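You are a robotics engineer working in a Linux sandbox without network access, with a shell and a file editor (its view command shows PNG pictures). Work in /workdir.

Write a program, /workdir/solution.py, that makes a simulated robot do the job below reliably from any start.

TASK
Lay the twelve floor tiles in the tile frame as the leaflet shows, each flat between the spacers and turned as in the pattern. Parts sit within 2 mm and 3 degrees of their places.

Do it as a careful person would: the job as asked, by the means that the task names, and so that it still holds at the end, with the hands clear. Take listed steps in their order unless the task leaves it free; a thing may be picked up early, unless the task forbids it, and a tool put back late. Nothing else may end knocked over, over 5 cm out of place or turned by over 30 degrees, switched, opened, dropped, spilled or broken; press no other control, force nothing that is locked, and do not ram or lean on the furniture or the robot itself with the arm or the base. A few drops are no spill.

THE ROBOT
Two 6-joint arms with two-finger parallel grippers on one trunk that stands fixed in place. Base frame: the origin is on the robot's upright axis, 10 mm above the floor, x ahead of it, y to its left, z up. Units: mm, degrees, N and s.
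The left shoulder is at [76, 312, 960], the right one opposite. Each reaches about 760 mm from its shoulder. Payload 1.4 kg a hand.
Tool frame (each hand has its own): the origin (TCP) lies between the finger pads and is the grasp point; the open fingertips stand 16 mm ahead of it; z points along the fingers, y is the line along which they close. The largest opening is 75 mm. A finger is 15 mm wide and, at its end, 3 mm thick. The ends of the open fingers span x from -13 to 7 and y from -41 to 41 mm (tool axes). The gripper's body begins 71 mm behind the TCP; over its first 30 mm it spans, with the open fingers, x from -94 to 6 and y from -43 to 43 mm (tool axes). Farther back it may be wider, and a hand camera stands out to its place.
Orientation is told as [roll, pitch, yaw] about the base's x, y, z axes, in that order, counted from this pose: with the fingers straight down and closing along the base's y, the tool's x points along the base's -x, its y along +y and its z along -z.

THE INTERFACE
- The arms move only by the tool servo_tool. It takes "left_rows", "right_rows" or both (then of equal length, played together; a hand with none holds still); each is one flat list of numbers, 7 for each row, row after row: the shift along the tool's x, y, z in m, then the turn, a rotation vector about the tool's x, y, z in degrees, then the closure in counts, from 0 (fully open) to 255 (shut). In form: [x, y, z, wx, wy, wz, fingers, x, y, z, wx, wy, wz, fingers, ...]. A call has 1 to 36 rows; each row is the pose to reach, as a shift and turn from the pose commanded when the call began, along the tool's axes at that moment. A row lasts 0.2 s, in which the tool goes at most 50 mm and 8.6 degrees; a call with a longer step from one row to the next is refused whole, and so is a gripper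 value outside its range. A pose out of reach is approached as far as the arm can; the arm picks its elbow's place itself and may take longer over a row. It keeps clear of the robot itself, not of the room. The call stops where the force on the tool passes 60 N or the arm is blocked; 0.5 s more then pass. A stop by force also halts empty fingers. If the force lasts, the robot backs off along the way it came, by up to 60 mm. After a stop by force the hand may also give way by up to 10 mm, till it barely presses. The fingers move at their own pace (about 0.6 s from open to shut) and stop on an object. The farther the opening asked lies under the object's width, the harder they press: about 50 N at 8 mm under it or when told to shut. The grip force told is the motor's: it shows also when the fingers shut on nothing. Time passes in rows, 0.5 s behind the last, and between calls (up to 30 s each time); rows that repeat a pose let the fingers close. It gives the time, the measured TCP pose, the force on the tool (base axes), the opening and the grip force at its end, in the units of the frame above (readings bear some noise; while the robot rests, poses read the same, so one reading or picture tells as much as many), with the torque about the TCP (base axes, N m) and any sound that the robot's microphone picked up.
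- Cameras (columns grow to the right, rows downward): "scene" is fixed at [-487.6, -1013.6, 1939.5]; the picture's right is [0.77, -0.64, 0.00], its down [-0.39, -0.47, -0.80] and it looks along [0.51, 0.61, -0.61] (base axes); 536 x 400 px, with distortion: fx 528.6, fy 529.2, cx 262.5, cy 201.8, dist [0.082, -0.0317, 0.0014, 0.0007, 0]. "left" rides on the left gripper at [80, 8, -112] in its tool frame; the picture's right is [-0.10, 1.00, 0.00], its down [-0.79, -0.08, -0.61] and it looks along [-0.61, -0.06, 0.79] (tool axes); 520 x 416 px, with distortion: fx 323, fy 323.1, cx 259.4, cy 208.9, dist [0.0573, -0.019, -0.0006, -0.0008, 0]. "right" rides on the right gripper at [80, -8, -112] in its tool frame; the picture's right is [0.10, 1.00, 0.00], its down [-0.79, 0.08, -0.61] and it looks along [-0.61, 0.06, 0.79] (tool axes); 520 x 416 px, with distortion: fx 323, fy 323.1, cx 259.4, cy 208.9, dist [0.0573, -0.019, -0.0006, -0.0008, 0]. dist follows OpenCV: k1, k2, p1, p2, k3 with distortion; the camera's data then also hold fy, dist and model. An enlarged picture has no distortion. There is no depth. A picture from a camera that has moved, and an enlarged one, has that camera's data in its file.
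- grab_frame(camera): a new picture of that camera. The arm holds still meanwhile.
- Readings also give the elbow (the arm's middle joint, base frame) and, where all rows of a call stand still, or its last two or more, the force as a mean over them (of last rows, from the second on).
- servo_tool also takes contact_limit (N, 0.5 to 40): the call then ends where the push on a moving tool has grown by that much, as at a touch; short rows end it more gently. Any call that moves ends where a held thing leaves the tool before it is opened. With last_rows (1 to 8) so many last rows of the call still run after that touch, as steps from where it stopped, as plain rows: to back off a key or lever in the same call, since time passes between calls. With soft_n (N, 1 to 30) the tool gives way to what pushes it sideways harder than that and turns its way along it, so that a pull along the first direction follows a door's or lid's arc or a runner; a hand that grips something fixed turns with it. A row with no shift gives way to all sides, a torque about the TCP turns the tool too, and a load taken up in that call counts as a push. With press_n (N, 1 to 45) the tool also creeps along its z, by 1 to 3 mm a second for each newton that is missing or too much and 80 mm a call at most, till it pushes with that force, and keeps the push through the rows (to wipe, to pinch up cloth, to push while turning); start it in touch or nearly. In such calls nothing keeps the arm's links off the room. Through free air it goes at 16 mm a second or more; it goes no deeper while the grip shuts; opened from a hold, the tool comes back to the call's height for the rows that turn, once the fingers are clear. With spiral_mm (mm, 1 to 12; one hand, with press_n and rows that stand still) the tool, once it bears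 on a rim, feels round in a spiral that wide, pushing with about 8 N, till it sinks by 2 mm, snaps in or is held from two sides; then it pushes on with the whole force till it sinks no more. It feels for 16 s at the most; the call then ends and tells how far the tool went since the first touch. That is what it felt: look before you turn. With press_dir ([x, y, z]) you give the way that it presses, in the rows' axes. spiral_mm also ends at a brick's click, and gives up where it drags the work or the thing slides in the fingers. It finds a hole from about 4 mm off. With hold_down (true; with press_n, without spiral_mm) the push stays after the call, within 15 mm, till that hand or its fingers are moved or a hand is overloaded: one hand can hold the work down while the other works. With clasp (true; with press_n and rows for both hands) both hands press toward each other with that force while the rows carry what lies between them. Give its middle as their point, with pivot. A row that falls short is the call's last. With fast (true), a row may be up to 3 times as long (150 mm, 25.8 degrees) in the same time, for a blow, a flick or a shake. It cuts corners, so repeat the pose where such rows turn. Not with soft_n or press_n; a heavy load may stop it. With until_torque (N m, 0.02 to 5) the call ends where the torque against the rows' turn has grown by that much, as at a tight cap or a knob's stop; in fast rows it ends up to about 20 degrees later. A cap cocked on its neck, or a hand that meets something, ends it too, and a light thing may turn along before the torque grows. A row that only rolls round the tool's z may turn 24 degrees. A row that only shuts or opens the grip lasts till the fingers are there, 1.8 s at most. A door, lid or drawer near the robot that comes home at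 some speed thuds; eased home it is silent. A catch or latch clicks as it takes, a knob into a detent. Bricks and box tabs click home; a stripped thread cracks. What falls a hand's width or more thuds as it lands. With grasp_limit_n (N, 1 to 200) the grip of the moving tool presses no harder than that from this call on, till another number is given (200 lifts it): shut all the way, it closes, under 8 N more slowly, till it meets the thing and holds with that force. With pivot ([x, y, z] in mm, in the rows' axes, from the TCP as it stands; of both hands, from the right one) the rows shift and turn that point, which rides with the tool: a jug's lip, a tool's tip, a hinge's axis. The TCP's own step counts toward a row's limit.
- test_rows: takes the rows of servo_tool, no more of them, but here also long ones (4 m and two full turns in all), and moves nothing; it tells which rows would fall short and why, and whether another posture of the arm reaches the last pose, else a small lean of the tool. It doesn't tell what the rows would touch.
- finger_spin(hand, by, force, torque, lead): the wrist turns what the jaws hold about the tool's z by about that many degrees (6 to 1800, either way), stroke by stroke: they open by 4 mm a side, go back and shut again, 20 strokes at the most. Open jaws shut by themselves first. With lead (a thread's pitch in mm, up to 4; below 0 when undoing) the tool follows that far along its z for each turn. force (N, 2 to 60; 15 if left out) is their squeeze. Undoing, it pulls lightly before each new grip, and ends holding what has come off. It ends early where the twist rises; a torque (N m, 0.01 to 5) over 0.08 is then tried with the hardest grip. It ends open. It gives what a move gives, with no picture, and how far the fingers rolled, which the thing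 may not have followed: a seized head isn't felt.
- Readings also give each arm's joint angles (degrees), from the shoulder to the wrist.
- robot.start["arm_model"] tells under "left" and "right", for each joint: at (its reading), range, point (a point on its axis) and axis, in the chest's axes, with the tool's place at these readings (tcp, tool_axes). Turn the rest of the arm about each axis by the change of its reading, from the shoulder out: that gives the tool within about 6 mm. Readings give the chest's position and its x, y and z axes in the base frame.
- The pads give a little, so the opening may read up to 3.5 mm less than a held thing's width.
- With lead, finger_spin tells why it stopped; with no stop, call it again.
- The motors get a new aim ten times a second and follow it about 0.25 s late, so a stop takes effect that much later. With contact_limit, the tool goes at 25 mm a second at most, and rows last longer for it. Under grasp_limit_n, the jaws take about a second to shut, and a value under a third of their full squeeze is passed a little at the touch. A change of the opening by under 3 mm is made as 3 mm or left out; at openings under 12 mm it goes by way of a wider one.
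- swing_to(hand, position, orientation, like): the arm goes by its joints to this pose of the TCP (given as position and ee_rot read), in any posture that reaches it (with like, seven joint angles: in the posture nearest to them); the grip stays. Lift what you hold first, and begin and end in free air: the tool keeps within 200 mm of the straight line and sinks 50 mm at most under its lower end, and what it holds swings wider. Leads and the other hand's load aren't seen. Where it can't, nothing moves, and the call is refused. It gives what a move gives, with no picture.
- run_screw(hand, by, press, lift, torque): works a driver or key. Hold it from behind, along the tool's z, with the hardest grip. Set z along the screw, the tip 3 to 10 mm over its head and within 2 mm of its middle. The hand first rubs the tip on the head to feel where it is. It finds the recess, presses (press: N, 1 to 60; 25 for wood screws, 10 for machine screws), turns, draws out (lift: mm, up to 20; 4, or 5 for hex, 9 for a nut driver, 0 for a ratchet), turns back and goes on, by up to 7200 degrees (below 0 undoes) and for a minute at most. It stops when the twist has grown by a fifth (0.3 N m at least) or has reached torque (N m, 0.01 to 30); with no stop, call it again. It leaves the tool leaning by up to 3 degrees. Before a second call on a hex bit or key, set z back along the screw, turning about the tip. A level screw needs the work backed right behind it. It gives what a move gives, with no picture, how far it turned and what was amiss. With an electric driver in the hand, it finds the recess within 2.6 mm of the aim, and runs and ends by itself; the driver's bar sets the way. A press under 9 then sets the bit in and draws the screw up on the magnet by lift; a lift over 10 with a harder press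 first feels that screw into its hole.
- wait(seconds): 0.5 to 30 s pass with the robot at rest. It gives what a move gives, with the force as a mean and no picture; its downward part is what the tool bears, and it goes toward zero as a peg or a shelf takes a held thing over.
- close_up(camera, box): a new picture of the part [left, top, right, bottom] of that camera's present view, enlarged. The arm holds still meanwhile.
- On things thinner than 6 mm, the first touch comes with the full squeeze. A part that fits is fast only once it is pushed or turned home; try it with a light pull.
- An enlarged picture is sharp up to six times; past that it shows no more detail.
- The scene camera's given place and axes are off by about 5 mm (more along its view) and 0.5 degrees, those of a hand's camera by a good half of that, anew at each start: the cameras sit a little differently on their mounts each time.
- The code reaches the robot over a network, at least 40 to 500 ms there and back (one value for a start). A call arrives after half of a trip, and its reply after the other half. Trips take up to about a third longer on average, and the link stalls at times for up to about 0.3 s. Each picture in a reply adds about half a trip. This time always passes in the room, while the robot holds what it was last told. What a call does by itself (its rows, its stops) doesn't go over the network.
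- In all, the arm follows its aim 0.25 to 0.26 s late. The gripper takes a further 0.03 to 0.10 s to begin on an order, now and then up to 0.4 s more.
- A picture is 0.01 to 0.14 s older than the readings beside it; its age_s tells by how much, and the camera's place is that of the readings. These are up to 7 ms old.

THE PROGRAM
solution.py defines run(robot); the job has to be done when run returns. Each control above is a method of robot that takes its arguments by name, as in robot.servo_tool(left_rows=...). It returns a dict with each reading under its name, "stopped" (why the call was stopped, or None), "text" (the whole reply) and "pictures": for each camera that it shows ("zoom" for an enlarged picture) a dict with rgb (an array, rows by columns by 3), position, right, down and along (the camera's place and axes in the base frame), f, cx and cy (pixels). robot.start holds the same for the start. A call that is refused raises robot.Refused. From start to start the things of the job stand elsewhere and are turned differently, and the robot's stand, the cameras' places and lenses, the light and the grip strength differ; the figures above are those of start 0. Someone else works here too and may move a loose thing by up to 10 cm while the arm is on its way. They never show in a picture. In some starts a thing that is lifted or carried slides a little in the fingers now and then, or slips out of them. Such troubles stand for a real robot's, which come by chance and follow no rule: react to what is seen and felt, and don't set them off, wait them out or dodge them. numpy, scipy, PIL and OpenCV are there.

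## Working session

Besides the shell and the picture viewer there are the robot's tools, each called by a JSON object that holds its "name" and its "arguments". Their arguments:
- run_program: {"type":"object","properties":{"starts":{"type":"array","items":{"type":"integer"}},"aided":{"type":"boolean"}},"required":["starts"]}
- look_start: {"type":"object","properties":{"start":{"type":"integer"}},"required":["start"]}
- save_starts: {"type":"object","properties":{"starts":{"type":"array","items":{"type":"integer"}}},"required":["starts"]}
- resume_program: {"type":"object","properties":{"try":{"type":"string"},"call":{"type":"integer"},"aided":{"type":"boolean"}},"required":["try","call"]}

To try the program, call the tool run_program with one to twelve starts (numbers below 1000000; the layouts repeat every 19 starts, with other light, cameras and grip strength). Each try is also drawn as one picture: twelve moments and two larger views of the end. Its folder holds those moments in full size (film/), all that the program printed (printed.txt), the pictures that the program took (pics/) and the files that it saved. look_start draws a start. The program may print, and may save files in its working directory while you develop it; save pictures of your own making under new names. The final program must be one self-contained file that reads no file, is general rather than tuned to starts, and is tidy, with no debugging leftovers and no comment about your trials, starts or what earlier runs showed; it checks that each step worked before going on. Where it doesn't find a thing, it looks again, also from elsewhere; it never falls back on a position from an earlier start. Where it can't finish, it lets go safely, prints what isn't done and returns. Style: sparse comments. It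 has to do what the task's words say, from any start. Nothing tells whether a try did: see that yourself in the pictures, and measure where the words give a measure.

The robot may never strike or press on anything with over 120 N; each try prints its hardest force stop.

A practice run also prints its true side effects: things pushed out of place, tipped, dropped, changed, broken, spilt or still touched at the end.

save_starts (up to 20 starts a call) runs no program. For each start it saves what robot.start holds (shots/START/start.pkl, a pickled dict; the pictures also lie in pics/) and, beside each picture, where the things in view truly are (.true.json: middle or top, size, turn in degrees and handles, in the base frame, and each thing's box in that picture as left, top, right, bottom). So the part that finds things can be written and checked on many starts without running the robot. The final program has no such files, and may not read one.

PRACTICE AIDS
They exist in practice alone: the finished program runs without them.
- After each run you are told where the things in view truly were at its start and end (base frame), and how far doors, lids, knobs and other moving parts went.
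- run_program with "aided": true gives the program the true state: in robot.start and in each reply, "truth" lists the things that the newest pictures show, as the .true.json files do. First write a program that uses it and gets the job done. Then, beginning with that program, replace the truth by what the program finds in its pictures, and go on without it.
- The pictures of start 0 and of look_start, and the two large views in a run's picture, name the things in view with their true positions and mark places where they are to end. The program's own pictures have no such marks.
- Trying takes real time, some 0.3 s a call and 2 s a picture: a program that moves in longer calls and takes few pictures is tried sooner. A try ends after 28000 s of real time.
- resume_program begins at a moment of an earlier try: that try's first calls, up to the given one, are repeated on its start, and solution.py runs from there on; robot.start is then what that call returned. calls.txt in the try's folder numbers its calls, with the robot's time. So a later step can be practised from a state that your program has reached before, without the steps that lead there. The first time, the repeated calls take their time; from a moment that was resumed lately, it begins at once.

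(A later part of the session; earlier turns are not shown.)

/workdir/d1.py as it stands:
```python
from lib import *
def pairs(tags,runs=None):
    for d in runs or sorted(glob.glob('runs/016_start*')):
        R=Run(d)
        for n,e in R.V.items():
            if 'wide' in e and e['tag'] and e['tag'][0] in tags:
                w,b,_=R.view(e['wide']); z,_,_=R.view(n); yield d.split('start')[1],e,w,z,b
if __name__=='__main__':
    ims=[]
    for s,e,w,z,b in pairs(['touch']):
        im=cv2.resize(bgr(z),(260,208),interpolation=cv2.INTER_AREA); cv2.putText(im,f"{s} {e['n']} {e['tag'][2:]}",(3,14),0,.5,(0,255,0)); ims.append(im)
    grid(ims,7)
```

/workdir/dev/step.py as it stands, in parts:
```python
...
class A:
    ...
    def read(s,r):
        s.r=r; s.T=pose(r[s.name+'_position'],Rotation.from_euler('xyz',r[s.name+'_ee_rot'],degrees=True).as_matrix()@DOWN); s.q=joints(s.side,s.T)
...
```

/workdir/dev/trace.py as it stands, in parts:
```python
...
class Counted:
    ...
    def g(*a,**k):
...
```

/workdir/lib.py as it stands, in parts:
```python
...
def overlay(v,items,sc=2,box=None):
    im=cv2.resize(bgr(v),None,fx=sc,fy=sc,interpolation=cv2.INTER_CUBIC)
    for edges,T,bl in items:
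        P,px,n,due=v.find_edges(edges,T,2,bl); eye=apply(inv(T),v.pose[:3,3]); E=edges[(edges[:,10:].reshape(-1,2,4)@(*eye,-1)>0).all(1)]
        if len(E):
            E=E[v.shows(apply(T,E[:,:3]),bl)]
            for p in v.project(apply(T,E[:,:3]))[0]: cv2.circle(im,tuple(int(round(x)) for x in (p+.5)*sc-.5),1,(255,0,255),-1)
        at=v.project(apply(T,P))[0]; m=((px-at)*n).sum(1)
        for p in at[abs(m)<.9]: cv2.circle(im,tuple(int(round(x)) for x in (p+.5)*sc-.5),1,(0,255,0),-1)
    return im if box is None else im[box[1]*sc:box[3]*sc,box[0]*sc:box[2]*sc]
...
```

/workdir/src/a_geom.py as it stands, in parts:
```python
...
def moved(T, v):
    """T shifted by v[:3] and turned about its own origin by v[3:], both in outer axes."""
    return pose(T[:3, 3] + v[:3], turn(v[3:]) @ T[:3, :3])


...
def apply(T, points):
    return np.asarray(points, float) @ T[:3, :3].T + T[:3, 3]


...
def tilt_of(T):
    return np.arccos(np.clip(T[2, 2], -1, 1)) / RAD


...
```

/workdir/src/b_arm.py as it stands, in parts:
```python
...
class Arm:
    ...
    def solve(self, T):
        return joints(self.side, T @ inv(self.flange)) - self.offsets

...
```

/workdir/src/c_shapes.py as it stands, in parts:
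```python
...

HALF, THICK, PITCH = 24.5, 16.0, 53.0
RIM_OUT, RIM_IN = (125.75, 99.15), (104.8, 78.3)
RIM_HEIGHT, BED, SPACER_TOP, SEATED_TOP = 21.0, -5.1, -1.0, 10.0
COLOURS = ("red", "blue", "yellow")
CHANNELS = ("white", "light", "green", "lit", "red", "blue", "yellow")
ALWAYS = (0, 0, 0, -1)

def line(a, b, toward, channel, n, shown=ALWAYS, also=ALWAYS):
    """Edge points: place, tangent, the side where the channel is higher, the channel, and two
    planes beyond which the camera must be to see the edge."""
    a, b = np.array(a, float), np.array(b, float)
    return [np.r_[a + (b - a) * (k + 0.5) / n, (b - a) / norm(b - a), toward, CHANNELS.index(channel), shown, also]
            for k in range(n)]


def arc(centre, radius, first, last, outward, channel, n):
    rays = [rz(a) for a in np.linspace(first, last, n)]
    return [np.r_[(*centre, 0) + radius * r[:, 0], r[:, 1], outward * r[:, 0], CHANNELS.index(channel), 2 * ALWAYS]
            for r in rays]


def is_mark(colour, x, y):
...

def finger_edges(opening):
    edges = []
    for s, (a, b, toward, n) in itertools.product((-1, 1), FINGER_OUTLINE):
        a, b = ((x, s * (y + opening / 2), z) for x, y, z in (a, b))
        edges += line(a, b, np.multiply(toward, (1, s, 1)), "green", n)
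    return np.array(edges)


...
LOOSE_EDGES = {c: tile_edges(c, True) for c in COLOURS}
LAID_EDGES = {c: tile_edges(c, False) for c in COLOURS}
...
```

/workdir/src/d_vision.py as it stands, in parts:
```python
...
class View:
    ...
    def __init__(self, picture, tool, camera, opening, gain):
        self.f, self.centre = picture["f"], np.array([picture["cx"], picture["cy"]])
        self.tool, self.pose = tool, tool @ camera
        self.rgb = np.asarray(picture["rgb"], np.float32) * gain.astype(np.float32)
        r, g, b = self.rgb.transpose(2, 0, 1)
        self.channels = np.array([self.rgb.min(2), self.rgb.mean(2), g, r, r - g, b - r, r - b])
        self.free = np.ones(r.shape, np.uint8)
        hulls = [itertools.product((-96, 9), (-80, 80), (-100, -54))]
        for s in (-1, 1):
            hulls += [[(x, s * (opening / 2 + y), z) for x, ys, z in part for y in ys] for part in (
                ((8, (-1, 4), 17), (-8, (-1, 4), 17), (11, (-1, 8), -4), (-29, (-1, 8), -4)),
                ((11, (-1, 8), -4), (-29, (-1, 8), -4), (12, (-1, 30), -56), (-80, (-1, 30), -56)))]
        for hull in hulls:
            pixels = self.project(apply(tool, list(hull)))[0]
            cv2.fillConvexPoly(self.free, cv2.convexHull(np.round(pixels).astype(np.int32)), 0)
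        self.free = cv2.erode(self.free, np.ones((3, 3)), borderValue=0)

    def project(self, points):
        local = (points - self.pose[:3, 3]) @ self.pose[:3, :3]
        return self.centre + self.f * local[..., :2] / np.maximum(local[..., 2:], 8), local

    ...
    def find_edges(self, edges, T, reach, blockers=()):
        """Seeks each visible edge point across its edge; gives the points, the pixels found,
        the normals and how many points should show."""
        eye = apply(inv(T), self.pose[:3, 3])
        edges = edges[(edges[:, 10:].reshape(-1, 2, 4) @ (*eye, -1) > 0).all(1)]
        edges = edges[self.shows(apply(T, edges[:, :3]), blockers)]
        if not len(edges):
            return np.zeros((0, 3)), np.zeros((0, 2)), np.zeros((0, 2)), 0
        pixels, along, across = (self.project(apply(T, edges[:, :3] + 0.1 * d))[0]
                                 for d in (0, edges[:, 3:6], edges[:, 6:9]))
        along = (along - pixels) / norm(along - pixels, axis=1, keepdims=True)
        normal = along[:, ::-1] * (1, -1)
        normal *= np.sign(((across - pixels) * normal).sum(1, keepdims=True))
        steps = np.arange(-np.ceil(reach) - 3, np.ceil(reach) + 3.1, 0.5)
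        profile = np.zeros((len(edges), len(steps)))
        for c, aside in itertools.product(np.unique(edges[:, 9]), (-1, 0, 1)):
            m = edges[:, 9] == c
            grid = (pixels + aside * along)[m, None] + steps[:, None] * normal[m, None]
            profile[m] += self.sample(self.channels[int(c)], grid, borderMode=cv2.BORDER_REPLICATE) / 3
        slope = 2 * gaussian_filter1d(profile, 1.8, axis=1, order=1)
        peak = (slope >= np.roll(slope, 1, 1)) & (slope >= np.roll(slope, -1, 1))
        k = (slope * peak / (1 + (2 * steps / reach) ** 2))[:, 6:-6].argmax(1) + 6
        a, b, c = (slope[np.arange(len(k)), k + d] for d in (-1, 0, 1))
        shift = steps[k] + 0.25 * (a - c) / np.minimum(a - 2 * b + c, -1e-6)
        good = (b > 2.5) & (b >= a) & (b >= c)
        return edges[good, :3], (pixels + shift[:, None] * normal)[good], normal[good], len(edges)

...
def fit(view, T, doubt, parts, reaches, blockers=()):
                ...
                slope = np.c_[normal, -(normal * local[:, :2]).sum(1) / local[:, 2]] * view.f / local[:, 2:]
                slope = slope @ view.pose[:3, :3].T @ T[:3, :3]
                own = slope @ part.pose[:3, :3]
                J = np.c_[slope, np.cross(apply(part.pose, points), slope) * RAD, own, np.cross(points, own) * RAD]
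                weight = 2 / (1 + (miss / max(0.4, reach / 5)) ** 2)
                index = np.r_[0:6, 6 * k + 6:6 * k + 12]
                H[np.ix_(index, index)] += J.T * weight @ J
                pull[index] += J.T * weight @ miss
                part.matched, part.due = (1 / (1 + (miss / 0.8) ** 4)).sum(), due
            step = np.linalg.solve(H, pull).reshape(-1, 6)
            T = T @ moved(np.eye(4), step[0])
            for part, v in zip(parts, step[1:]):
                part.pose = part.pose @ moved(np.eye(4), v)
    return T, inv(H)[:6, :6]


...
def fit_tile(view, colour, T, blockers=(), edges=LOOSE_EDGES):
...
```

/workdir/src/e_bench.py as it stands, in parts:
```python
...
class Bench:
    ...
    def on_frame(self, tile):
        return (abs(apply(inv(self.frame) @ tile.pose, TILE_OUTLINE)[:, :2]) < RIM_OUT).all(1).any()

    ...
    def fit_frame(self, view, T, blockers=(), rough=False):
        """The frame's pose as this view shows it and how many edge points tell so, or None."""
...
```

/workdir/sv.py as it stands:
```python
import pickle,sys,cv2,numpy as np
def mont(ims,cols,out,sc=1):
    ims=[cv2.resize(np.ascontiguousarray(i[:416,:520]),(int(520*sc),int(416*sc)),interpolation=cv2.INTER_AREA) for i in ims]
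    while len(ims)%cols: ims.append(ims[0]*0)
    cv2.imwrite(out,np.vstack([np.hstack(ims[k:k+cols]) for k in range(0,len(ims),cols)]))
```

View /workdir/v/tmp.png

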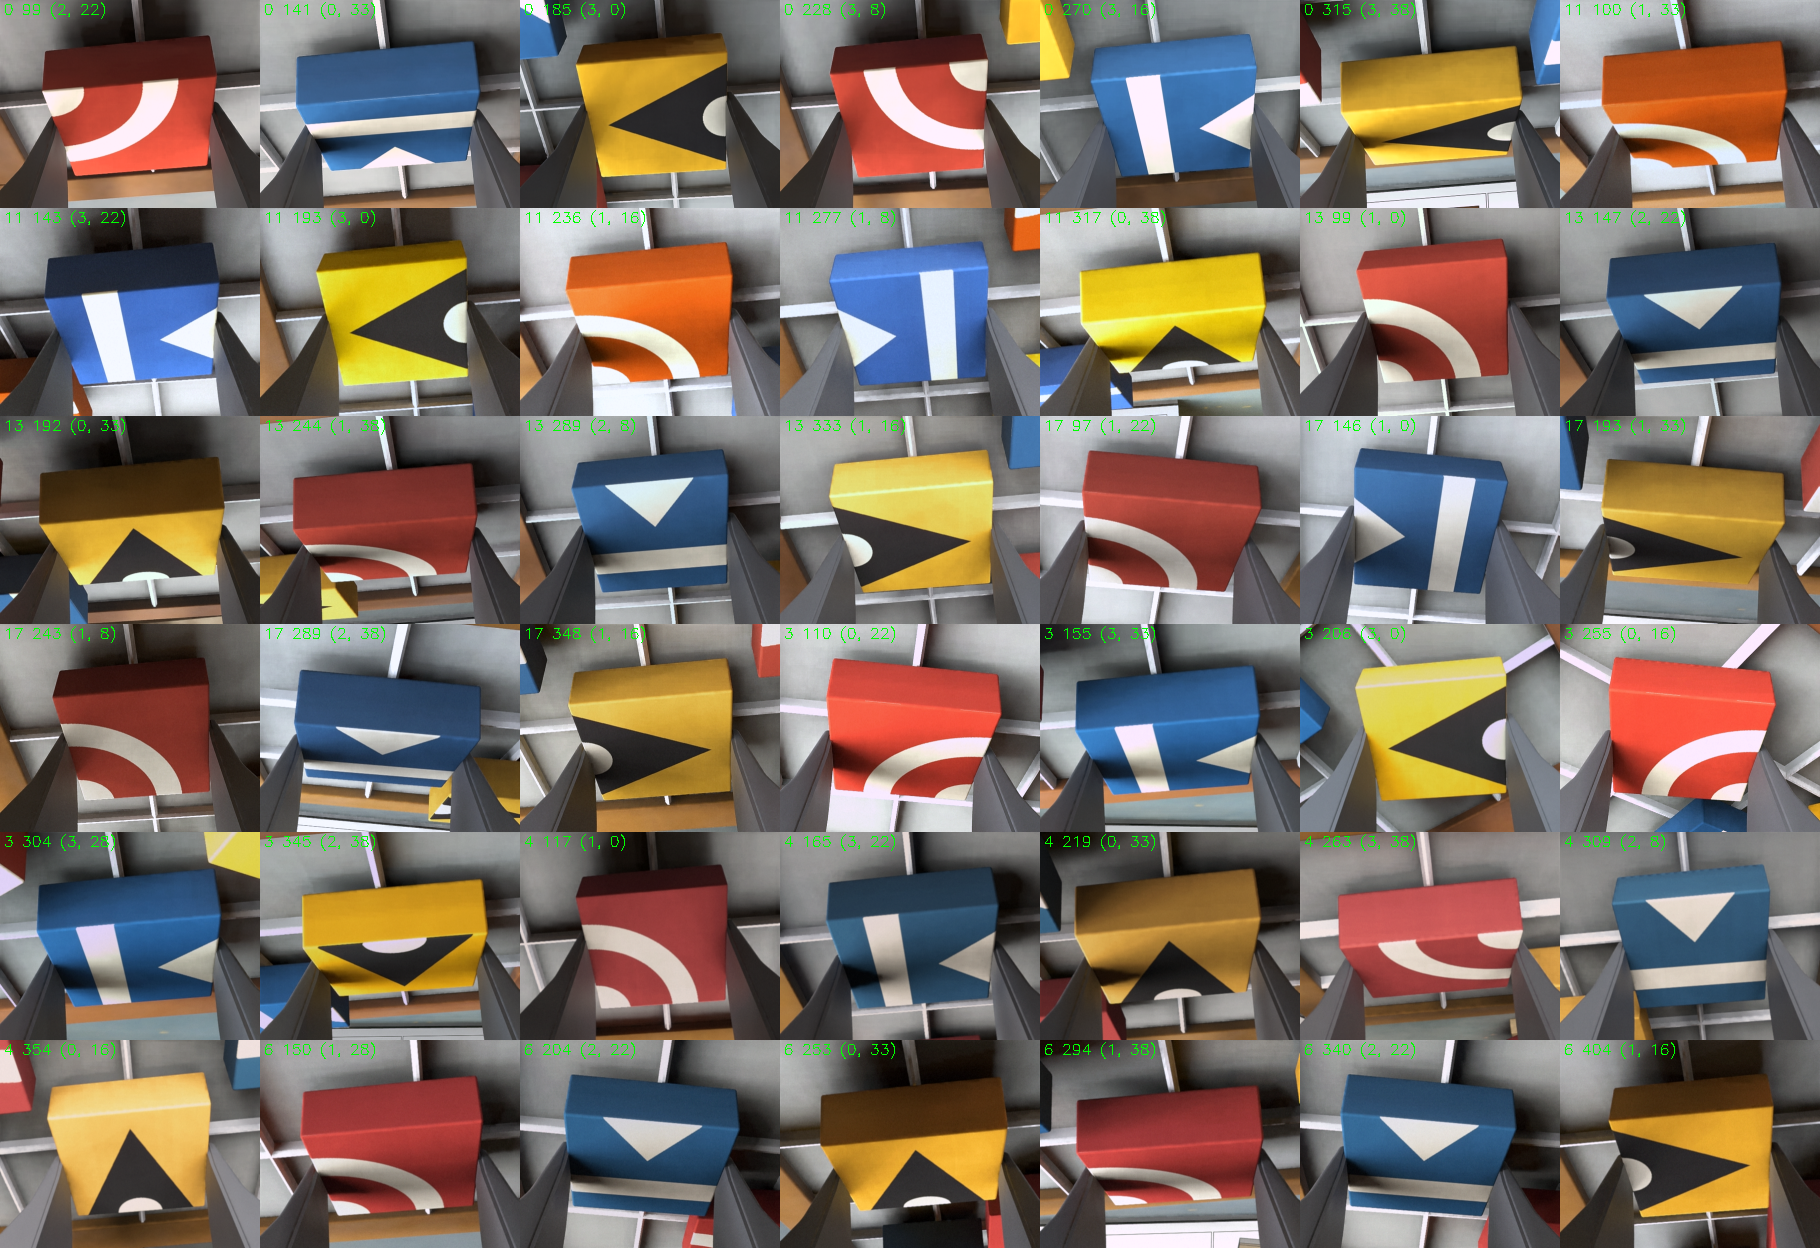

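```bash
cd /workdir && cat > d2.py <<'E'
from d1 import *
P0=dict(r=.6,th=16,zm=.1,rc=24.83,r1=12.5,r2=28.8,r3=38.9,b1=-3.7,b2=-13.9,bt=6.7,bw=13.8,yt=-18.1,yw=20.9,dc=24.1,dr=8.4,end=24.5)
def model(colour,p):
    r=p['r']; h=24.5-r; z=p['zm']; out=[]
    def add(E,g,rad=0,dz=0):
        for e in E: e=e.copy(); e[2]+=dz; out.append(np.r_[e,rad,g])
    if colour=='red':
        c=(p['rc'],)*2
        add(arc(c,p['r1'],195,255,-1,'white',10)+arc(c,p['r2'],187,263,1,'white',22)+arc(c,p['r3'],186,264,-1,'white',28),0,dz=z)
    elif colour=='blue':
        add(line((p['b1'],-23,0),(p['b1'],23,0),(-1,0,0),'white',20)+line((p['b2'],-23,0),(p['b2'],23,0),(1,0,0),'white',20),0,dz=z)
        for s in (-1,1): add(line((24.5,s*p['bw'],0),(p['bt'],0,0),(1,-s,0),'white',14)[1:-1],0,dz=z)
    else:
        add(arc((p['dc'],0),p['dr'],110,250,-1,'light',12),0,dz=z)
        for s in (-1,1): add(line((24.5,s*p['yw'],0),(p['yt'],0,0),(-.5,s,0),'lit',26)[2:-2],0,dz=z)
    for side in map(rz,(0,90,180,270)):
        ok=[not any(is_mark(colour,*(side@(24,y+d,0))[:2]) for d in (-2,2)) for y in (np.arange(18)+.5)/18*44-22]
        add([e for e,o in zip(line(side@(h,-22,-r),side@(h,22,-r),side@(-1,0,-1),colour,18,(*-side[:,0],-HALF)),ok) if o],1,r)
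        ok=[all(is_mark(colour,*(side@(24,y+d,0))[:2]) for d in (-1.5,1.5)) for y in (np.arange(32)+.5)/32*48-24]
        if colour!='yellow': add([e for e,o in zip(line(side@(p['end'],-24,z),side@(p['end'],24,z),side@(-1,0,0),'white',32,(*side[:,0],32)),ok) if o],2)
        add(line(side@(h,-22,r-p['th']),side@(h,22,r-p['th']),side@(-1,0,1),colour,14,(*side[:,0],HALF)),3,r)
        for s in (-1,1): add(line(side@(h,s*h,-1.5),side@(h,s*h,-14),side@(0,-s,0),colour,6,(*side[:,0],2*HALF),(*-s*side[:,1],-HALF)),4,r)
    return np.array(out)
if __name__=='__main__':
    obs=[]; names=list(P0); starts=[]
    for s,e,w,z,b in pairs(['open','inspect']):
        c=e['tag'][1]; t=fit_tile(z,c,e['at'])
        if not t.sure: print('unsure',s,e['n'],e['tag'],round(t.share,2)); continue
        M=model(c,dict(P0,r=.15)); P,px,n,_=z.find_edges(M[:,:18],t.pose,5)
        idx=np.array([np.flatnonzero((M[:,:3]==q).all(1))[0] for q in P]); z.rgb=z.channels=z.free=None
        if s not in starts: starts.append(s)
        obs.append([z,c,t.pose,idx,px,n,starts.index(s)])
    K=len(names); g=np.r_[list(P0.values()),np.zeros(2*len(starts))]; BL=float(sys.argv[1])
    for it in range(8):
        Ms=[{c:model(c,dict(zip(names,g+d))) for c in COLOURS} for d in np.vstack([np.zeros(len(g)),np.eye(len(g))[:K]*.01])]
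        A=np.diag(np.r_[np.full(K,1e-2),np.full(len(g)-K,BL)]); bb=np.zeros(len(g)); keep=[]; res=[]; grp=[]
        for v,c,T,idx,px,n,si in obs:
            def f(M,x):
                E=M[c][idx]; at,loc=v.project(apply(T@moved(np.eye(4),x),E[:,:3]))
                return ((at-px)*n).sum(1)-E[:,18]*v.f/loc[:,2]
            G=Ms[0][c][idx,19]; col=np.isin(G,(1,3,4)); Jb=np.zeros((len(idx),len(g)-K)); Jb[np.arange(len(idx)),2*si+col]=1
            r0=f(Ms[0],np.zeros(6)); r=r0+Jb@g[K:]
            Jg=np.c_[np.array([f(M,np.zeros(6))-r0 for M in Ms[1:]]).T*100,Jb]; Jx=np.array([f(Ms[0],d)-r0 for d in np.eye(6)*.01]).T*100
            w=1/(1+(r/(1.5 if it<2 else .4))**2); Hx=inv(Jx.T*w@Jx+np.eye(6)*1e-3); B=Jx.T*w@Jg; bx=Jx.T*w@r
            A+=Jg.T*w@Jg-B.T@Hx@B; bb+=Jg.T*w@r-B.T@Hx@bx; keep.append((Hx,B,bx)); res.append(r); grp.append(G)
        dg=-np.linalg.solve(A,bb); g+=dg
        for o,(Hx,B,bx) in zip(obs,keep): o[2]=o[2]@moved(np.eye(4),-Hx@(bx+B@dg))
    print(len(obs),dict(zip(names,g.round(2).tolist()))); print(starts,g[K:].reshape(-1,2).T)
    r=np.concatenate(res); G=np.concatenate(grp); print([(np.median(r[G==k]).round(2).item(),np.median(abs(r[G==k])).round(2).item()) for k in range(5)])
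E
python3 d2.py 0.01; python3 d2.py 1e9 | grep -v unsure | sed -n '1p;$p'
```

```text
unsure 11 110 ('inspect', 'red', 1, 33) 0.69
unsure 11 203 ('inspect', 'yellow', 3, 0) 0.71
unsure 11 320 ('open', 'yellow', 0, 38) 0.69
unsure 11 327 ('inspect', 'yellow', 0, 38) 0.72
unsure 13 157 ('inspect', 'blue', 2, 22) 0.72
unsure 17 253 ('inspect', 'red', 1, 8) 0.6
unsure 17 292 ('open', 'blue', 2, 38) 0.7
unsure 4 222 ('open', 'yellow', 0, 33) 0.62
unsure 6 207 ('open', 'blue', 2, 22) 0.7
unsure 6 256 ('open', 'yellow', 0, 33) 0.67
unsure 6 343 ('open', 'blue', 2, 22) 0.71
115 {'r': 0.56, 'th': 15.92, 'zm': 0.1, 'rc': 24.71, 'r1': 12.07, 'r2': 28.67, 'r3': 38.59, 'b1': -3.78, 'b2': -13.86, 'bt': 6.76, 'bw': 13.73, 'yt': -17.64, 'yw': 20.59, 'dc': 24.43, 'dr': 8.37, 'end': 24.64}
['0', '11', '13', '17', '3', '4', '6'] [[-0.20 -0.32 -0.19 -0.17 -0.23 -0.40 -0.29]
 [-0.02 -0.21 -0.03  0.15 -0.16  0.07 -0.09]]
[(0.0, 0.08), (-0.02, 0.16), (-0.0, 0.16), (0.03, 0.11), (-0.01, 0.16)]
115 {'r': 0.57, 'th': 15.92, 'zm': 0.1, 'rc': 24.7, 'r1': 12.12, 'r2': 28.6, 'r3': 38.64, 'b1': -3.72, 'b2': -13.91, 'bt': 6.66, 'bw': 13.8, 'yt': -17.5, 'yw': 20.52, 'dc': 24.44, 'dr': 8.42, 'end': 24.69}
[(0.01, 0.09), (-0.02, 0.16), (-0.01, 0.16), (0.03, 0.12), (-0.01, 0.16)]
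```

```bash
cd /workdir && python3 - <<'E'
s=open('src/c_shapes.py').read()
a=s.index("def line(");b=s.index("def finger_edges")
s=s[:a]+'''def line(a, b, toward, channel, n, shown=ALWAYS, also=ALWAYS, rounding=0):
    """Edge points: place, tangent, the side where the channel is higher, the channel, the radius
    by which the edge is rounded, and two planes beyond which the camera must be to see it."""
    a, b = np.array(a, float), np.array(b, float)
    return [np.r_[a + (b - a) * (k + 0.5) / n, (b - a) / norm(b - a), toward, CHANNELS.index(channel), rounding,
                  shown, also] for k in range(n)]


def arc(centre, radius, first, last, outward, channel, n):
    return [line((*centre, DECAL) + r @ (radius, -1, 0), (*centre, DECAL) + r @ (radius, 1, 0), outward * r[:, 0],
                 channel, 1)[0] for r in map(rz, np.linspace(first, last, n))]


def is_mark(colour, x, y):
    if colour == "red":
        r = np.hypot(x - 24.7, y - 24.7)
        return (r < 12.07) | (r > 28.67) & (r < 38.59)
    if colour == "blue":
        return (abs(y) < (x - 6.76) * 0.774) | (x < -3.78) & (x > -13.86)
    return abs(y) < (x + 17.64) * 0.4886


def mark_edges(colour):
    if colour == "red":
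        return (arc((24.71, 24.71), 12.07, 198, 252, -1, "white", 8)
                + arc((24.71, 24.71), 28.67, 189, 261, 1, "white", 20)
                + arc((24.71, 24.71), 38.59, 187, 263, -1, "white", 26))
    if colour == "blue":
        edges = (line((-3.78, -23, DECAL), (-3.78, 23, DECAL), (-1, 0, 0), "white", 20)
                 + line((-13.86, -23, DECAL), (-13.86, 23, DECAL), (1, 0, 0), "white", 20))
        for s in (-1, 1):
            edges += line((22.76, s * 12.38, DECAL), (8.76, s * 1.55, DECAL), (1, -s, 0), "white", 12)
        return edges
    edges = arc((24.43, 0), 8.37, 115, 245, -1, "light", 12)
    for s in (-1, 1):
        edges += line((21.36, s * 19.06, DECAL), (-14.64, s * 1.47, DECAL), (-0.5, s, 0), "lit", 22)
    return edges


def tile_edges(colour, with_foot):
    edges, h, top, foot = mark_edges(colour), HALF - ROUNDING, -ROUNDING, ROUNDING - 15.92
    for side in map(rz, (0, 90, 180, 270)):
        out = side[:, 0]
        far = line(side @ (h, -22, top), side @ (h, 22, top), side @ (-1, 0, -1), colour, 18, (*-out, -HALF),
                   rounding=ROUNDING)
        edges += [e for e in far if not any(is_mark(colour, *(e[:2] + d * e[3:5])) for d in (-2, 2))]
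        if colour != "yellow":
            near = line(side @ (24.64, -24, DECAL), side @ (24.64, 24, DECAL), -out, "white", 32, (*out, 32))
            edges += [e for e in near if all(is_mark(colour, *(e[:2] + d * e[3:5])) for d in (-1.5, 1.5))]
        if with_foot:
            edges += line(side @ (h, -22, foot), side @ (h, 22, foot), side @ (-1, 0, 1), colour, 14, (*out, HALF),
                          rounding=ROUNDING)
        for s in (-1, 1):
            edges += line(side @ (h, s * h, -1.5), side @ (h, s * h, -14), side @ (0, -s, 0), colour, 8,
                          (*out, 2 * HALF), (*-s * side[:, 1], -HALF), ROUNDING)[:8 if with_foot else 5]
    return np.array(edges)


def frame_edges():
    rim, spacers = [], []
    for k, side in enumerate(map(rz, (0, 90, 180, 270))):
        for size, z, toward, channel, beyond in ((RIM_OUT, 0, -1, "yellow", -1), (RIM_OUT, -4.1, -1, "yellow", 1),
                                                 (RIM_IN, 0, 1, "yellow", 1), (RIM_IN, BED, -1, "white", -1)):
            x, y = size[k % 2], size[1 - k % 2] - 3
            rim += line(side @ (x, -y, z), side @ (x, y, z), side @ (toward, 0, 0), channel, 50,
                        (*beyond * side[:, 0], beyond * x))
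        across, along = ((4, 3), (3, 4))[k % 2]
        for i, j in itertools.product(range(1, across), range(along)):
            x, y = (i - across / 2) * PITCH + 1, (j - (along - 1) / 2) * PITCH
            spacers += line(side @ (x, y - 19, SPACER_TOP), side @ (x, y + 19, SPACER_TOP), side @ (-1, 0, -1),
                            "light", 9, (*-side[:, 0], -x))
    return np.array(rim), np.array(spacers)


'''+s[b:]
s=s.replace("HALF, THICK, PITCH = 24.5, 16.0, 53.0","HALF, THICK, PITCH, ROUNDING, DECAL = 24.5, 16.0, 53.0, 0.56, 0.1")
s=s.replace('''CHANNELS = ("white", "light", "green", "lit", "red", "blue", "yellow")''','''CHANNELS = ("white", "light", "lit", "green", "red", "blue", "yellow")
BLOOM = np.array([0.25, 0.25, 0.25, 0, 0, 0, 0])''')
open('src/c_shapes.py','w').write(s)
s=open('src/d_vision.py').read()
s=s.replace("self.rgb.mean(2), g, r, r - g","self.rgb.mean(2), r, g, r - g")
s=s.replace("edges[:, 10:].reshape","edges[:, 11:].reshape")
s=s.replace('''        steps = np.arange(-np.ceil(reach)''','''        depth = np.maximum(self.project(apply(T, edges[:, :3]))[1][:, 2], 30)
        outset = edges[:, 10] * self.f / depth + BLOOM[edges[:, 9].astype(int)]
        steps = np.arange(-np.ceil(reach)''')
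s=s.replace("grid = (pixels + aside * along)[m, None]","grid = (pixels + aside * along - outset[:, None] * normal)[m, None]")
s=s.replace("(1 / (1 + (miss / 0.8) ** 4)).sum()","(1 / (1 + (miss / max(0.8, scale / 5)) ** 4)).sum()")
open('src/d_vision.py','w').write(s)
s=open('lib.py').read().replace("edges[:,10:].reshape","edges[:,11:].reshape"); open('lib.py','w').write(s)
E
cat > d3.py <<'E'
from d1 import *
import collections
S=collections.defaultdict(list)
for s,e,w,z,b in pairs(['open','touch','inspect']):
    c=e['tag'][1]; t=fit_tile(z,c,e['at']); lean=e['tag'][3]
    bl=[t.pose]+[k.pose for k in b.loose if b.on_frame(k)]
    F,m=b.fit_frame(w,b.frame,bl)
    if F is None: print('noframe',s,e['n'],e['tag']); continue
    key=e['tag'][0]+('' if e['tag'][0]=='inspect' else ' hi' if lean>25 else ' lo')
    for name,v,E in (('zoom foot',z,LOOSE_EDGES),('zoom laid',z,LAID_EDGES),('wide foot',w,LOOSE_EDGES),('wide laid',w,LAID_EDGES)):
        t=fit_tile(v,c,e['at'],edges=E); r=inv(F)@t.pose; S[key,name].append((r[2,3]-15,tilt_of(r),t.share))
        if name=='zoom foot' and (abs(r[2,3]-15)>.6 or t.share<.8): print(s,e['n'],e['tag'],np.array(S[key,name][-1]))
for k in sorted(S):
    a=np.array(S[k]); print(k,len(a),'z %.2f+-%.2f max %.2f tilt med %.2f max %.2f share min %.2f'%(a[:,0].mean(),a[:,0].std(),abs(a[:,0]).max(),np.median(a[:,1]),a[:,1].max(),a[:,2].min()))
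E
python3 d3.py
```

```text
0 141 ('touch', 'blue', 0, 33) [0.64 1.04 1.00]
11 100 ('touch', 'red', 1, 33) [0.65 0.81 1.00]
11 143 ('touch', 'blue', 3, 22) [0.67 0.76 0.98]
11 157 ('inspect', 'blue', 3, 22) [-0.66  0.59  0.99]
11 203 ('inspect', 'yellow', 3, 0) [-1.27  0.10  0.83]
11 206 ('inspect', 'yellow', 3, 0) [0.72 0.82 0.84]
11 236 ('touch', 'red', 1, 16) [0.73 1.20 1.00]
11 327 ('inspect', 'yellow', 0, 38) [-1.21  0.38  0.83]
11 330 ('inspect', 'yellow', 0, 38) [1.59 1.02 0.88]
13 109 ('inspect', 'red', 1, 0) [-1.25  0.92  0.98]
13 157 ('inspect', 'blue', 2, 22) [-2.61  3.33  0.78]
13 254 ('inspect', 'red', 1, 38) [-0.80  0.61  1.00]
13 344 ('inspect', 'yellow', 1, 16) [-1.60  0.66  0.87]
17 156 ('inspect', 'blue', 1, 0) [-0.99  0.27  0.99]
17 253 ('inspect', 'red', 1, 8) [-0.93  4.71  0.68]
17 289 ('touch', 'blue', 2, 38) [0.72 1.10 0.88]
17 299 ('inspect', 'blue', 2, 38) [-1.03  0.18  0.99]
3 206 ('touch', 'yellow', 3, 0) [1.06 1.90 1.00]
4 128 ('inspect', 'red', 1, 0) [-0.91  0.82  0.96]
4 131 ('inspect', 'red', 1, 0) [-0.60  0.53  0.99]
4 175 ('inspect', 'blue', 3, 22) [-1.26  0.57  0.97]
4 178 ('inspect', 'blue', 3, 22) [-0.93  0.43  0.99]
4 229 ('inspect', 'yellow', 0, 33) [-1.39  1.02  0.85]
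4 274 ('inspect', 'red', 3, 38) [-0.88  0.84  0.95]
4 320 ('inspect', 'blue', 2, 8) [-1.42  0.90  0.96]
4 323 ('inspect', 'blue', 2, 8) [-0.83  0.62  0.98]
4 354 ('touch', 'yellow', 0, 16) [0.90 1.53 1.00]
4 365 ('inspect', 'yellow', 0, 16) [-0.81  0.67  0.89]
noframe 6 150 ('touch', 'red', 1, 28)
noframe 6 153 ('open', 'red', 1, 28)
noframe 6 163 ('inspect', 'red', 1, 28)
6 253 ('touch', 'yellow', 0, 33) [0.63 0.76 0.98]
6 294 ('touch', 'red', 1, 38) [0.79 1.27 0.98]
('inspect', 'wide foot') 83 z -0.74+-1.02 max 3.51 tilt med 0.69 max 8.30 share min 0.74
('inspect', 'wide laid') 83 z -0.56+-0.90 max 3.48 tilt med 0.53 max 11.23 share min 0.90
('inspect', 'zoom foot') 83 z -0.32+-0.58 max 2.61 tilt med 0.41 max 4.71 share min 0.68
('inspect', 'zoom laid') 83 z -0.50+-0.75 max 4.40 tilt med 0.39 max 5.92 share min 0.85
('open hi', 'wide foot') 15 z 0.07+-0.14 max 0.38 tilt med 0.23 max 0.95 share min 0.85
('open hi', 'wide laid') 15 z 0.06+-0.17 max 0.40 tilt med 0.27 max 0.79 share min 0.82
('open hi', 'zoom foot') 15 z 0.23+-0.16 max 0.50 tilt med 0.14 max 0.56 share min 0.88
('open hi', 'zoom laid') 15 z 0.22+-0.17 max 0.51 tilt med 0.17 max 0.60 share min 0.88
('open lo', 'wide foot') 26 z -0.07+-0.28 max 0.69 tilt med 0.26 max 0.73 share min 0.92
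('open lo', 'wide laid') 26 z -0.07+-0.31 max 0.94 tilt med 0.26 max 0.91 share min 0.94
('open lo', 'zoom foot') 26 z 0.11+-0.16 max 0.37 tilt med 0.17 max 0.47 share min 0.94
('open lo', 'zoom laid') 26 z 0.11+-0.17 max 0.35 tilt med 0.21 max 0.60 share min 0.96
('touch hi', 'wide foot') 15 z 0.37+-0.18 max 0.67 tilt med 0.96 max 1.29 share min 0.83
('touch hi', 'wide laid') 15 z 0.38+-0.20 max 0.75 tilt med 0.96 max 1.78 share min 0.80
('touch hi', 'zoom foot') 15 z 0.54+-0.16 max 0.79 tilt med 0.81 max 1.27 share min 0.88
('touch hi', 'zoom laid') 15 z 0.55+-0.16 max 0.79 tilt med 0.79 max 1.68 share min 0.88
('touch lo', 'wide foot') 26 z 0.26+-0.34 max 1.26 tilt med 0.79 max 1.99 share min 0.90
('touch lo', 'wide laid') 26 z 0.26+-0.39 max 1.33 tilt med 0.84 max 2.09 share min 0.96
('touch lo', 'zoom foot') 26 z 0.43+-0.24 max 1.06 tilt med 0.61 max 1.90 share min 0.93
('touch lo', 'zoom laid') 26 z 0.47+-0.25 max 1.14 tilt med 0.67 max 1.97 share min 0.96
```

```bash
cd /workdir && ls && wc -l src/* && cat build.py && cat src/a_geom.py src/b_arm.py
```

```text
an1.py
build.py
c1.py
c2.py
c3.py
c4.py
calib.py
cb.py
cc.py
d1.py
d2.py
d3.py
dev
e1.py
explib.py
f1.py
h1.py
keep
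kin.py
kin0.py
lib.py
m.py
mont.py
ov.py
pics
reach.py
runs
shots
solution.py
src
start0
sv.py
t1.py
t2.py
t3.py
tr.sh
v
  118 src/a_geom.py
  200 src/b_arm.py
  139 src/c_shapes.py
  220 src/d_vision.py
  130 src/e_bench.py
   57 src/f_plan.py
  361 src/g_job.py
   12 src/t_kin.py
 1237 total
import sys,glob
# usage: build.py [parts-letters] [dev files...]
letters=sys.argv[1] if len(sys.argv)>1 else 'abcdefgh'
parts=[f for f in sorted(glob.glob('src/[a-h]_*.py')) if f[4] in letters]+sys.argv[2:]
text='\n\n\n'.join(open(f).read().strip('\n') for f in parts)+'\n'
open('solution.py','w').write(text)
print(parts,len(text.splitlines()),'lines')
"""Lays twelve floor tiles in their frame, row by row, guided by the hand cameras."""
import contextlib
import itertools

import cv2
import numpy as np
from numpy.linalg import inv, norm
from scipy.ndimage import gaussian_filter1d
from scipy.spatial.transform import Rotation

RAD = np.pi / 180


# ---------------------------------------------------------------- poses

def rx(a):
    c, s = np.cos(a * RAD), np.sin(a * RAD)
    return np.array([[1, 0, 0], [0, c, -s], [0, s, c]])


def ry(a):
    c, s = np.cos(a * RAD), np.sin(a * RAD)
    return np.array([[c, 0, s], [0, 1, 0], [-s, 0, c]])


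def rz(a):
    c, s = np.cos(a * RAD), np.sin(a * RAD)
    return np.array([[c, -s, 0], [s, c, 0], [0, 0, 1]])


def pose(p=(0, 0, 0), rot=np.eye(3)):
    T = np.eye(4)
    T[:3, :3], T[:3, 3] = rot, p
    return T


def rotvec(rot):
    return Rotation.from_matrix(rot).as_rotvec(degrees=True)


def turn(v):
    return Rotation.from_rotvec(v, degrees=True).as_matrix()


def moved(T, v):
    """T shifted by v[:3] and turned about its own origin by v[3:], both in outer axes."""
    return pose(T[:3, 3] + v[:3], turn(v[3:]) @ T[:3, :3])


def gap(A, B):
    """The step v with moved(B, v) == A."""
    return np.r_[A[:3, 3] - B[:3, 3], rotvec(A[:3, :3] @ B[:3, :3].T)]


def apart(A, B):
    return norm(A[:2, 3] - B[:2, 3])


def raised(T, dz):
    return pose(T[:3, 3] + (0, 0, dz), T[:3, :3])


def apply(T, points):
    return np.asarray(points, float) @ T[:3, :3].T + T[:3, 3]


def yaw_of(T):
    return np.arctan2(T[1, 0] - T[0, 1], T[0, 0] + T[1, 1]) / RAD


def tilt_of(T):
    return np.arccos(np.clip(T[2, 2], -1, 1)) / RAD


def wrap(a, period=360):
    return (a + period / 2) % period - period / 2


# ---------------------------------------------------------------- the arms

DOWN = np.diag([-1.0, 1, -1])
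SIDES = {"left": 1, "right": -1}
UPPER, FORE, FORE_BEND, WRIST = 264.0, 252.24, 13.76, 74.0
WRIST_TO_TCP = np.array([44.0, 0, 166.3])


def facing(yaw, lean=0.0):
    return rz(yaw) @ ry(-lean) @ DOWN


def forward(side, q):
    lean = 180 - q[1] - q[2] - q[3]
    angles = np.array([q[1], q[1] + q[2] - FORE_BEND, 180 - lean]) * RAD
    links = np.array([UPPER, FORE, WRIST])
    rot = rz(q[0]) @ ry(-lean) @ rx(q[4]) @ rz(q[5]) @ DOWN
    wrist = rz(q[0]) @ (20 + links @ np.sin(angles), 0, links @ np.cos(angles))
    return pose(wrist + (60, 300 * side, 960) + rot @ WRIST_TO_TCP, rot)


def joints(side, T):
    """Joint angles for a tool pose; the elbow angle is least where the arm is stretched."""
    w = T[:3, 3] - T[:3, :3] @ WRIST_TO_TCP - (60, 300 * side, 960)
    az = np.arctan2(w[1], w[0]) / RAD
    rot = rz(-az) @ T[:3, :3] @ DOWN
    lean = np.arctan2(-rot[0, 2], rot[2, 2]) / RAD
    r = np.hypot(w[0], w[1]) - 20 - WRIST * np.sin(lean * RAD)
    z = w[2] + WRIST * np.cos(lean * RAD)
    bend = np.arccos(np.clip((r * r + z * z - UPPER ** 2 - FORE ** 2) / (2 * UPPER * FORE), -1, 1))
    shoulder = (np.arctan2(r, z) - np.arctan2(FORE * np.sin(bend), UPPER + FORE * np.cos(bend))) / RAD
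    elbow = bend / RAD + FORE_BEND
    return np.array([az, shoulder, elbow, 180 - lean - shoulder - elbow,
                     np.arcsin(-rot[1, 2]) / RAD, np.arctan2(rot[1, 0], rot[1, 1]) / RAD])


def jacobian(side, q, point=np.eye(4)):
    T = forward(side, q) @ point
    return np.array([gap(forward(side, q + d) @ point, T) for d in np.eye(6) * 0.01]).T * 100

LOWEST = np.array([-100.0, -35, 38, -88, -88, -118])
HIGHEST = np.array([100.0, 95, 160, 88, 88, 118])
DEAD_BAND = np.array([[-0.35, -1.6, -1.1, -0.7, -0.6, -0.5], [0.4, 1.3, 0.7, 0.7, 0.6, 0.5]])
STICK = np.array([0.25, 0.25, 0.35, 0.4, 0.35, 0.4])
SCATTER = np.array([0.05, 0.08, 0.16, 0.09, 0.06, 0.08])
JOINT_SETS = [list(c) for n in range(1, 7) for c in itertools.combinations(range(6), n)]
FULL_OPENING = 75.0
HAND_CORNERS = [(100, 0, -112)] + [(x, y, -85) for x in (-94, 6) for y in (-60, 60)]
BODY_FRONT, BODY_TOP = 180, 930


class Setback(Exception):
    """A step went wrong; the work goes on after a fresh look."""


class Arm:
    """Drives one arm joint by joint, leading each joint by its dead band."""

    def __init__(self, robot, name):
        self.robot, self.name, self.side = robot, name, SIDES[name]
        self.offsets, self.flange = np.zeros(6), np.eye(4)
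        self.gains, self.parked, self.calibrated = [], False, False
        self.lead = DEAD_BAND.copy()
        self.closure = 0
        self.take(robot.start)
        self.aim = self.q
        self.mount = inv(self.reading) @ camera_pose(robot.start["pictures"][name])
        self.camera = self.mount
        self.synchronise()

    def take(self, reply):
        self.reply = reply
        rot = Rotation.from_euler("xyz", reply[self.name + "_ee_rot"], degrees=True).as_matrix()
        self.reading = pose(reply[self.name + "_position"], rot @ DOWN)
        self.q = joints(self.side, self.reading)
        self.width = reply[self.name + "_width"]

    @property
    def tool(self):
        return forward(self.side, self.q + self.offsets) @ self.flange

    @property
    def holding(self):
        return self.closure == 255 and 2 * HALF - 6 < self.width < 2 * HALF + 3

    def solve(self, T):
        return joints(self.side, T @ inv(self.flange)) - self.offsets

    def margin(self, T):
        """Degrees to the nearest joint limit; 4 mm of room to the robot's body count as one."""
        q, (x, _, z) = self.solve(T), apply(T, HAND_CORNERS).T
        return min(*(q - LOWEST), *(HIGHEST - q), *np.maximum(x - BODY_FRONT, z - BODY_TOP) / 4)

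    def synchronise(self):
        """Makes the commanded pose known, by commanding the pose that is read."""
        self.aim = self.q
        try:
            self.take(self.robot.swing_to(
                hand=self.name, position=list(self.reply[self.name + "_position"]),
                orientation=list(self.reply[self.name + "_ee_rot"]),
                like=list(self.reply[self.name + "_joint angles"])))
        except self.robot.Refused:
            pass

    def play(self, path):
        """Commands a path of joint angles, with rows put in where a step is too long."""
        path = list(path)
        while path:
            base, rows = inv(forward(self.side, self.aim)), []
            while path and len(rows) < 7 * 22:
                step = gap(forward(self.side, path[0]), forward(self.side, self.aim))
                parts = np.ceil(max(norm(step[:3]) / 42, norm(step[3:]) / 7.8))
                self.aim = path.pop(0) if parts <= 1 else self.aim + (path[0] - self.aim) / parts
                row = base @ forward(self.side, self.aim)
                rows += [*(row[:3, 3] / 1000), *rotvec(row[:3, :3]), self.closure]
            try:
                self.take(self.robot.servo_tool(**{self.name + "_rows": [float(v) for v in rows]}))
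                trouble = self.reply["stopped"] or abs(self.aim - self.q).max() > 8 and "the pose was not reached"
            except self.robot.Refused as refusal:
                trouble = refusal
            if trouble or "as far as the arm can" in self.reply["text"]:
                self.synchronise()
            if trouble:
                raise Setback(f"{self.name} arm: {trouble}")

    def lead_for(self, way):
        return np.select([way < 0, way > 0], self.lead, self.lead.mean(0))

    def finish(self, path, goal, way):
        """Plays the path, lets the joints rest in mid band, and learns from those that were led."""
        self.play(path + [goal + self.lead.mean(0)])
        for j in np.flatnonzero(way):
            self.lead[int(way[j] > 0), j] += 0.4 * np.clip(goal[j] - self.q[j], -0.5, 0.5)
        self.lead = np.clip(self.lead, DEAD_BAND - 1, DEAD_BAND + 1)

    def go(self, *stations, pace=25):
        """Straight runs of the TCP through the stations; the wrist turns by way of its joints."""
        start, line = self.q, [self.q]
        self.parked = False
        for T in stations:
            here, goal = line[-1], np.clip(self.solve(T), LOWEST, HIGHEST)
            a, b = (forward(self.side, q)[:3, 3] for q in (here, goal))
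            n = int(max(norm(b - a) / pace, norm((goal - here)[[0, 5]], 1) / 5,
                        norm(gap(*(forward(self.side, q) for q in (here, goal)))[3:]) / 5)) + 2
            for s in np.arange(1, n + 1) / n:
                s -= 0.08 * np.sin(2 * np.pi * s)
                rot = forward(self.side, here + s * (goal - here))[:3, :3]
                line.append(np.clip(joints(self.side, pose(a + s * (b - a), rot)), LOWEST, HIGHEST))
        steps = np.diff(line, axis=0)
        way, path = np.zeros(6), []
        for q, step in zip(line[1:], steps):
            way = np.where(abs(step) > 0.02, np.sign(step), way)
            if not path:
                path.append(start + 0.8 * self.lead_for(way) + 0.2 * self.lead.mean(0))
            path.append(q + self.lead_for(way))
        self.finish(path + path[-1:] * 3, line[-1], way * (steps[-4:].sum(0) * way > 0.5))

    def shift(self, change):
        """Turns the joints by small angles; a step too small to break free takes a run-up."""
        way, start = np.sign(change), self.q
        short = (way != 0) & (abs(change) < STICK)
        path = []
        if short.any():
            path = [start - short * way * STICK + self.lead_for(-way * short)] * 2
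            start = start - short * way * STICK
        goal = self.q + change
        path += [start + s * (goal - start) + self.lead_for(way) for s in (0, 0.5, 1, 1, 1, 1)]
        self.finish(path, goal, way)

    def misfit(self, target, limits, point, slide=0):
        """The error of a point of the tool and its Jacobian, both in units of the limits.

        With slide, the sideways error counts where the shoulder alone would lower the point to
        that many mm below the target.
        """
        J = jacobian(self.side, self.q + self.offsets, self.flange @ point)
        error, weigh = gap(target, self.tool @ point), np.eye(6)
        if slide:
            weigh[:2, 2] = -J[:2, 1] / J[2, 1]
            error[:2] -= weigh[:2, 2] * slide
        error = weigh @ error / limits
        worst = max(norm(error[:2]), abs(error[2]), norm(error[3:5]), abs(error[5]))
        return worst, error, weigh @ J / np.c_[limits]

    def settle(self, target, limits, point=np.eye(4), slide=0, tries=10):
        """Corrects again and again, each time by those joints that promise the least error."""
        for attempt in range(tries):
            worst, error, J = self.misfit(target, limits, point, slide)
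            if worst < 1 + 0.03 * attempt:
                return
            options = []
            for chosen in JOINT_SETS:
                change = np.zeros(6)
                change[chosen] = np.linalg.lstsq(J[:, chosen], error, rcond=None)[0]
                left = norm(error - J @ change) ** 2 + norm(J[:, chosen] * SCATTER[chosen]) ** 2
                options.append((left, tuple(change)))
            self.shift(np.clip(min(options)[1], -3, 3))

    def sink(self, depth):
        """Lowers (or lifts) the tool by the shoulder alone, which keeps it on a known arc."""
        rate = jacobian(self.side, self.q + self.offsets)[2, 1]
        goal = self.q - np.eye(6)[1] * depth / rate
        lead = self.lead_for(np.sign(goal - self.q))
        path = [self.q + s * (goal - self.q) + lead for s in (0, 0.25, 0.5, 0.75, 1, 1, 1)]
        self.finish(path, goal, np.zeros(6))

    def grip(self, opening):
        self.closure = int(round(np.clip(3.4 * (FULL_OPENING - opening), 0, 255)))
        self.play([self.q + self.lead.mean(0)] * 5)

    def snap(self, box):
        return self.robot.close_up(camera=self.name, box=[float(v) for v in box])["pictures"]["zoom"]

    def look(self):
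        picture = self.snap(WIDE)
        self.gains.append(white_balance(picture))
        return View(picture, self.tool, self.camera, self.width, np.median(self.gains, axis=0))

    def enlarge(self, view, T):
        """A closer view of the tile at T in the present wide view."""
        pixels = view.project(apply(T, TILE_CORNERS))[0]
        size = np.array(WIDE[2:])
        half = size * min(((np.ptp(pixels, axis=0) + 24) / size).max() * 0.58, 0.5)
        middle = np.clip((pixels.min(0) + pixels.max(0)) / 2, half, size - half)
        picture = self.snap(np.clip(np.r_[middle - half, middle + half], 0, np.r_[size, size]))
        return View(picture, view.tool, self.camera, self.width, np.median(self.gains, axis=0))

    def viewpoint(self, point, distance, swing=0, leans=(0, 10, 20, 30, 40)):
        """A pose within reach that shows the point clear of the fingers, or None."""
        bearing = np.arctan2(point[1] - 300 * self.side, point[0] - 60) / RAD
        for lean in leans:
            rot = facing(bearing + swing, lean)
            T = pose(point - rot @ (distance * ry(-24)[:, 2] + self.camera[:3, 3]), rot)
            if self.margin(T) > 3 and T[0, 3] > 200 and T[2, 3] > point[2] + 70:
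                return T


def camera_pose(picture):
    u, _, v = np.linalg.svd(np.array([picture["right"], picture["down"], picture["along"]]).T)
    return pose(picture["position"], u @ v)
```

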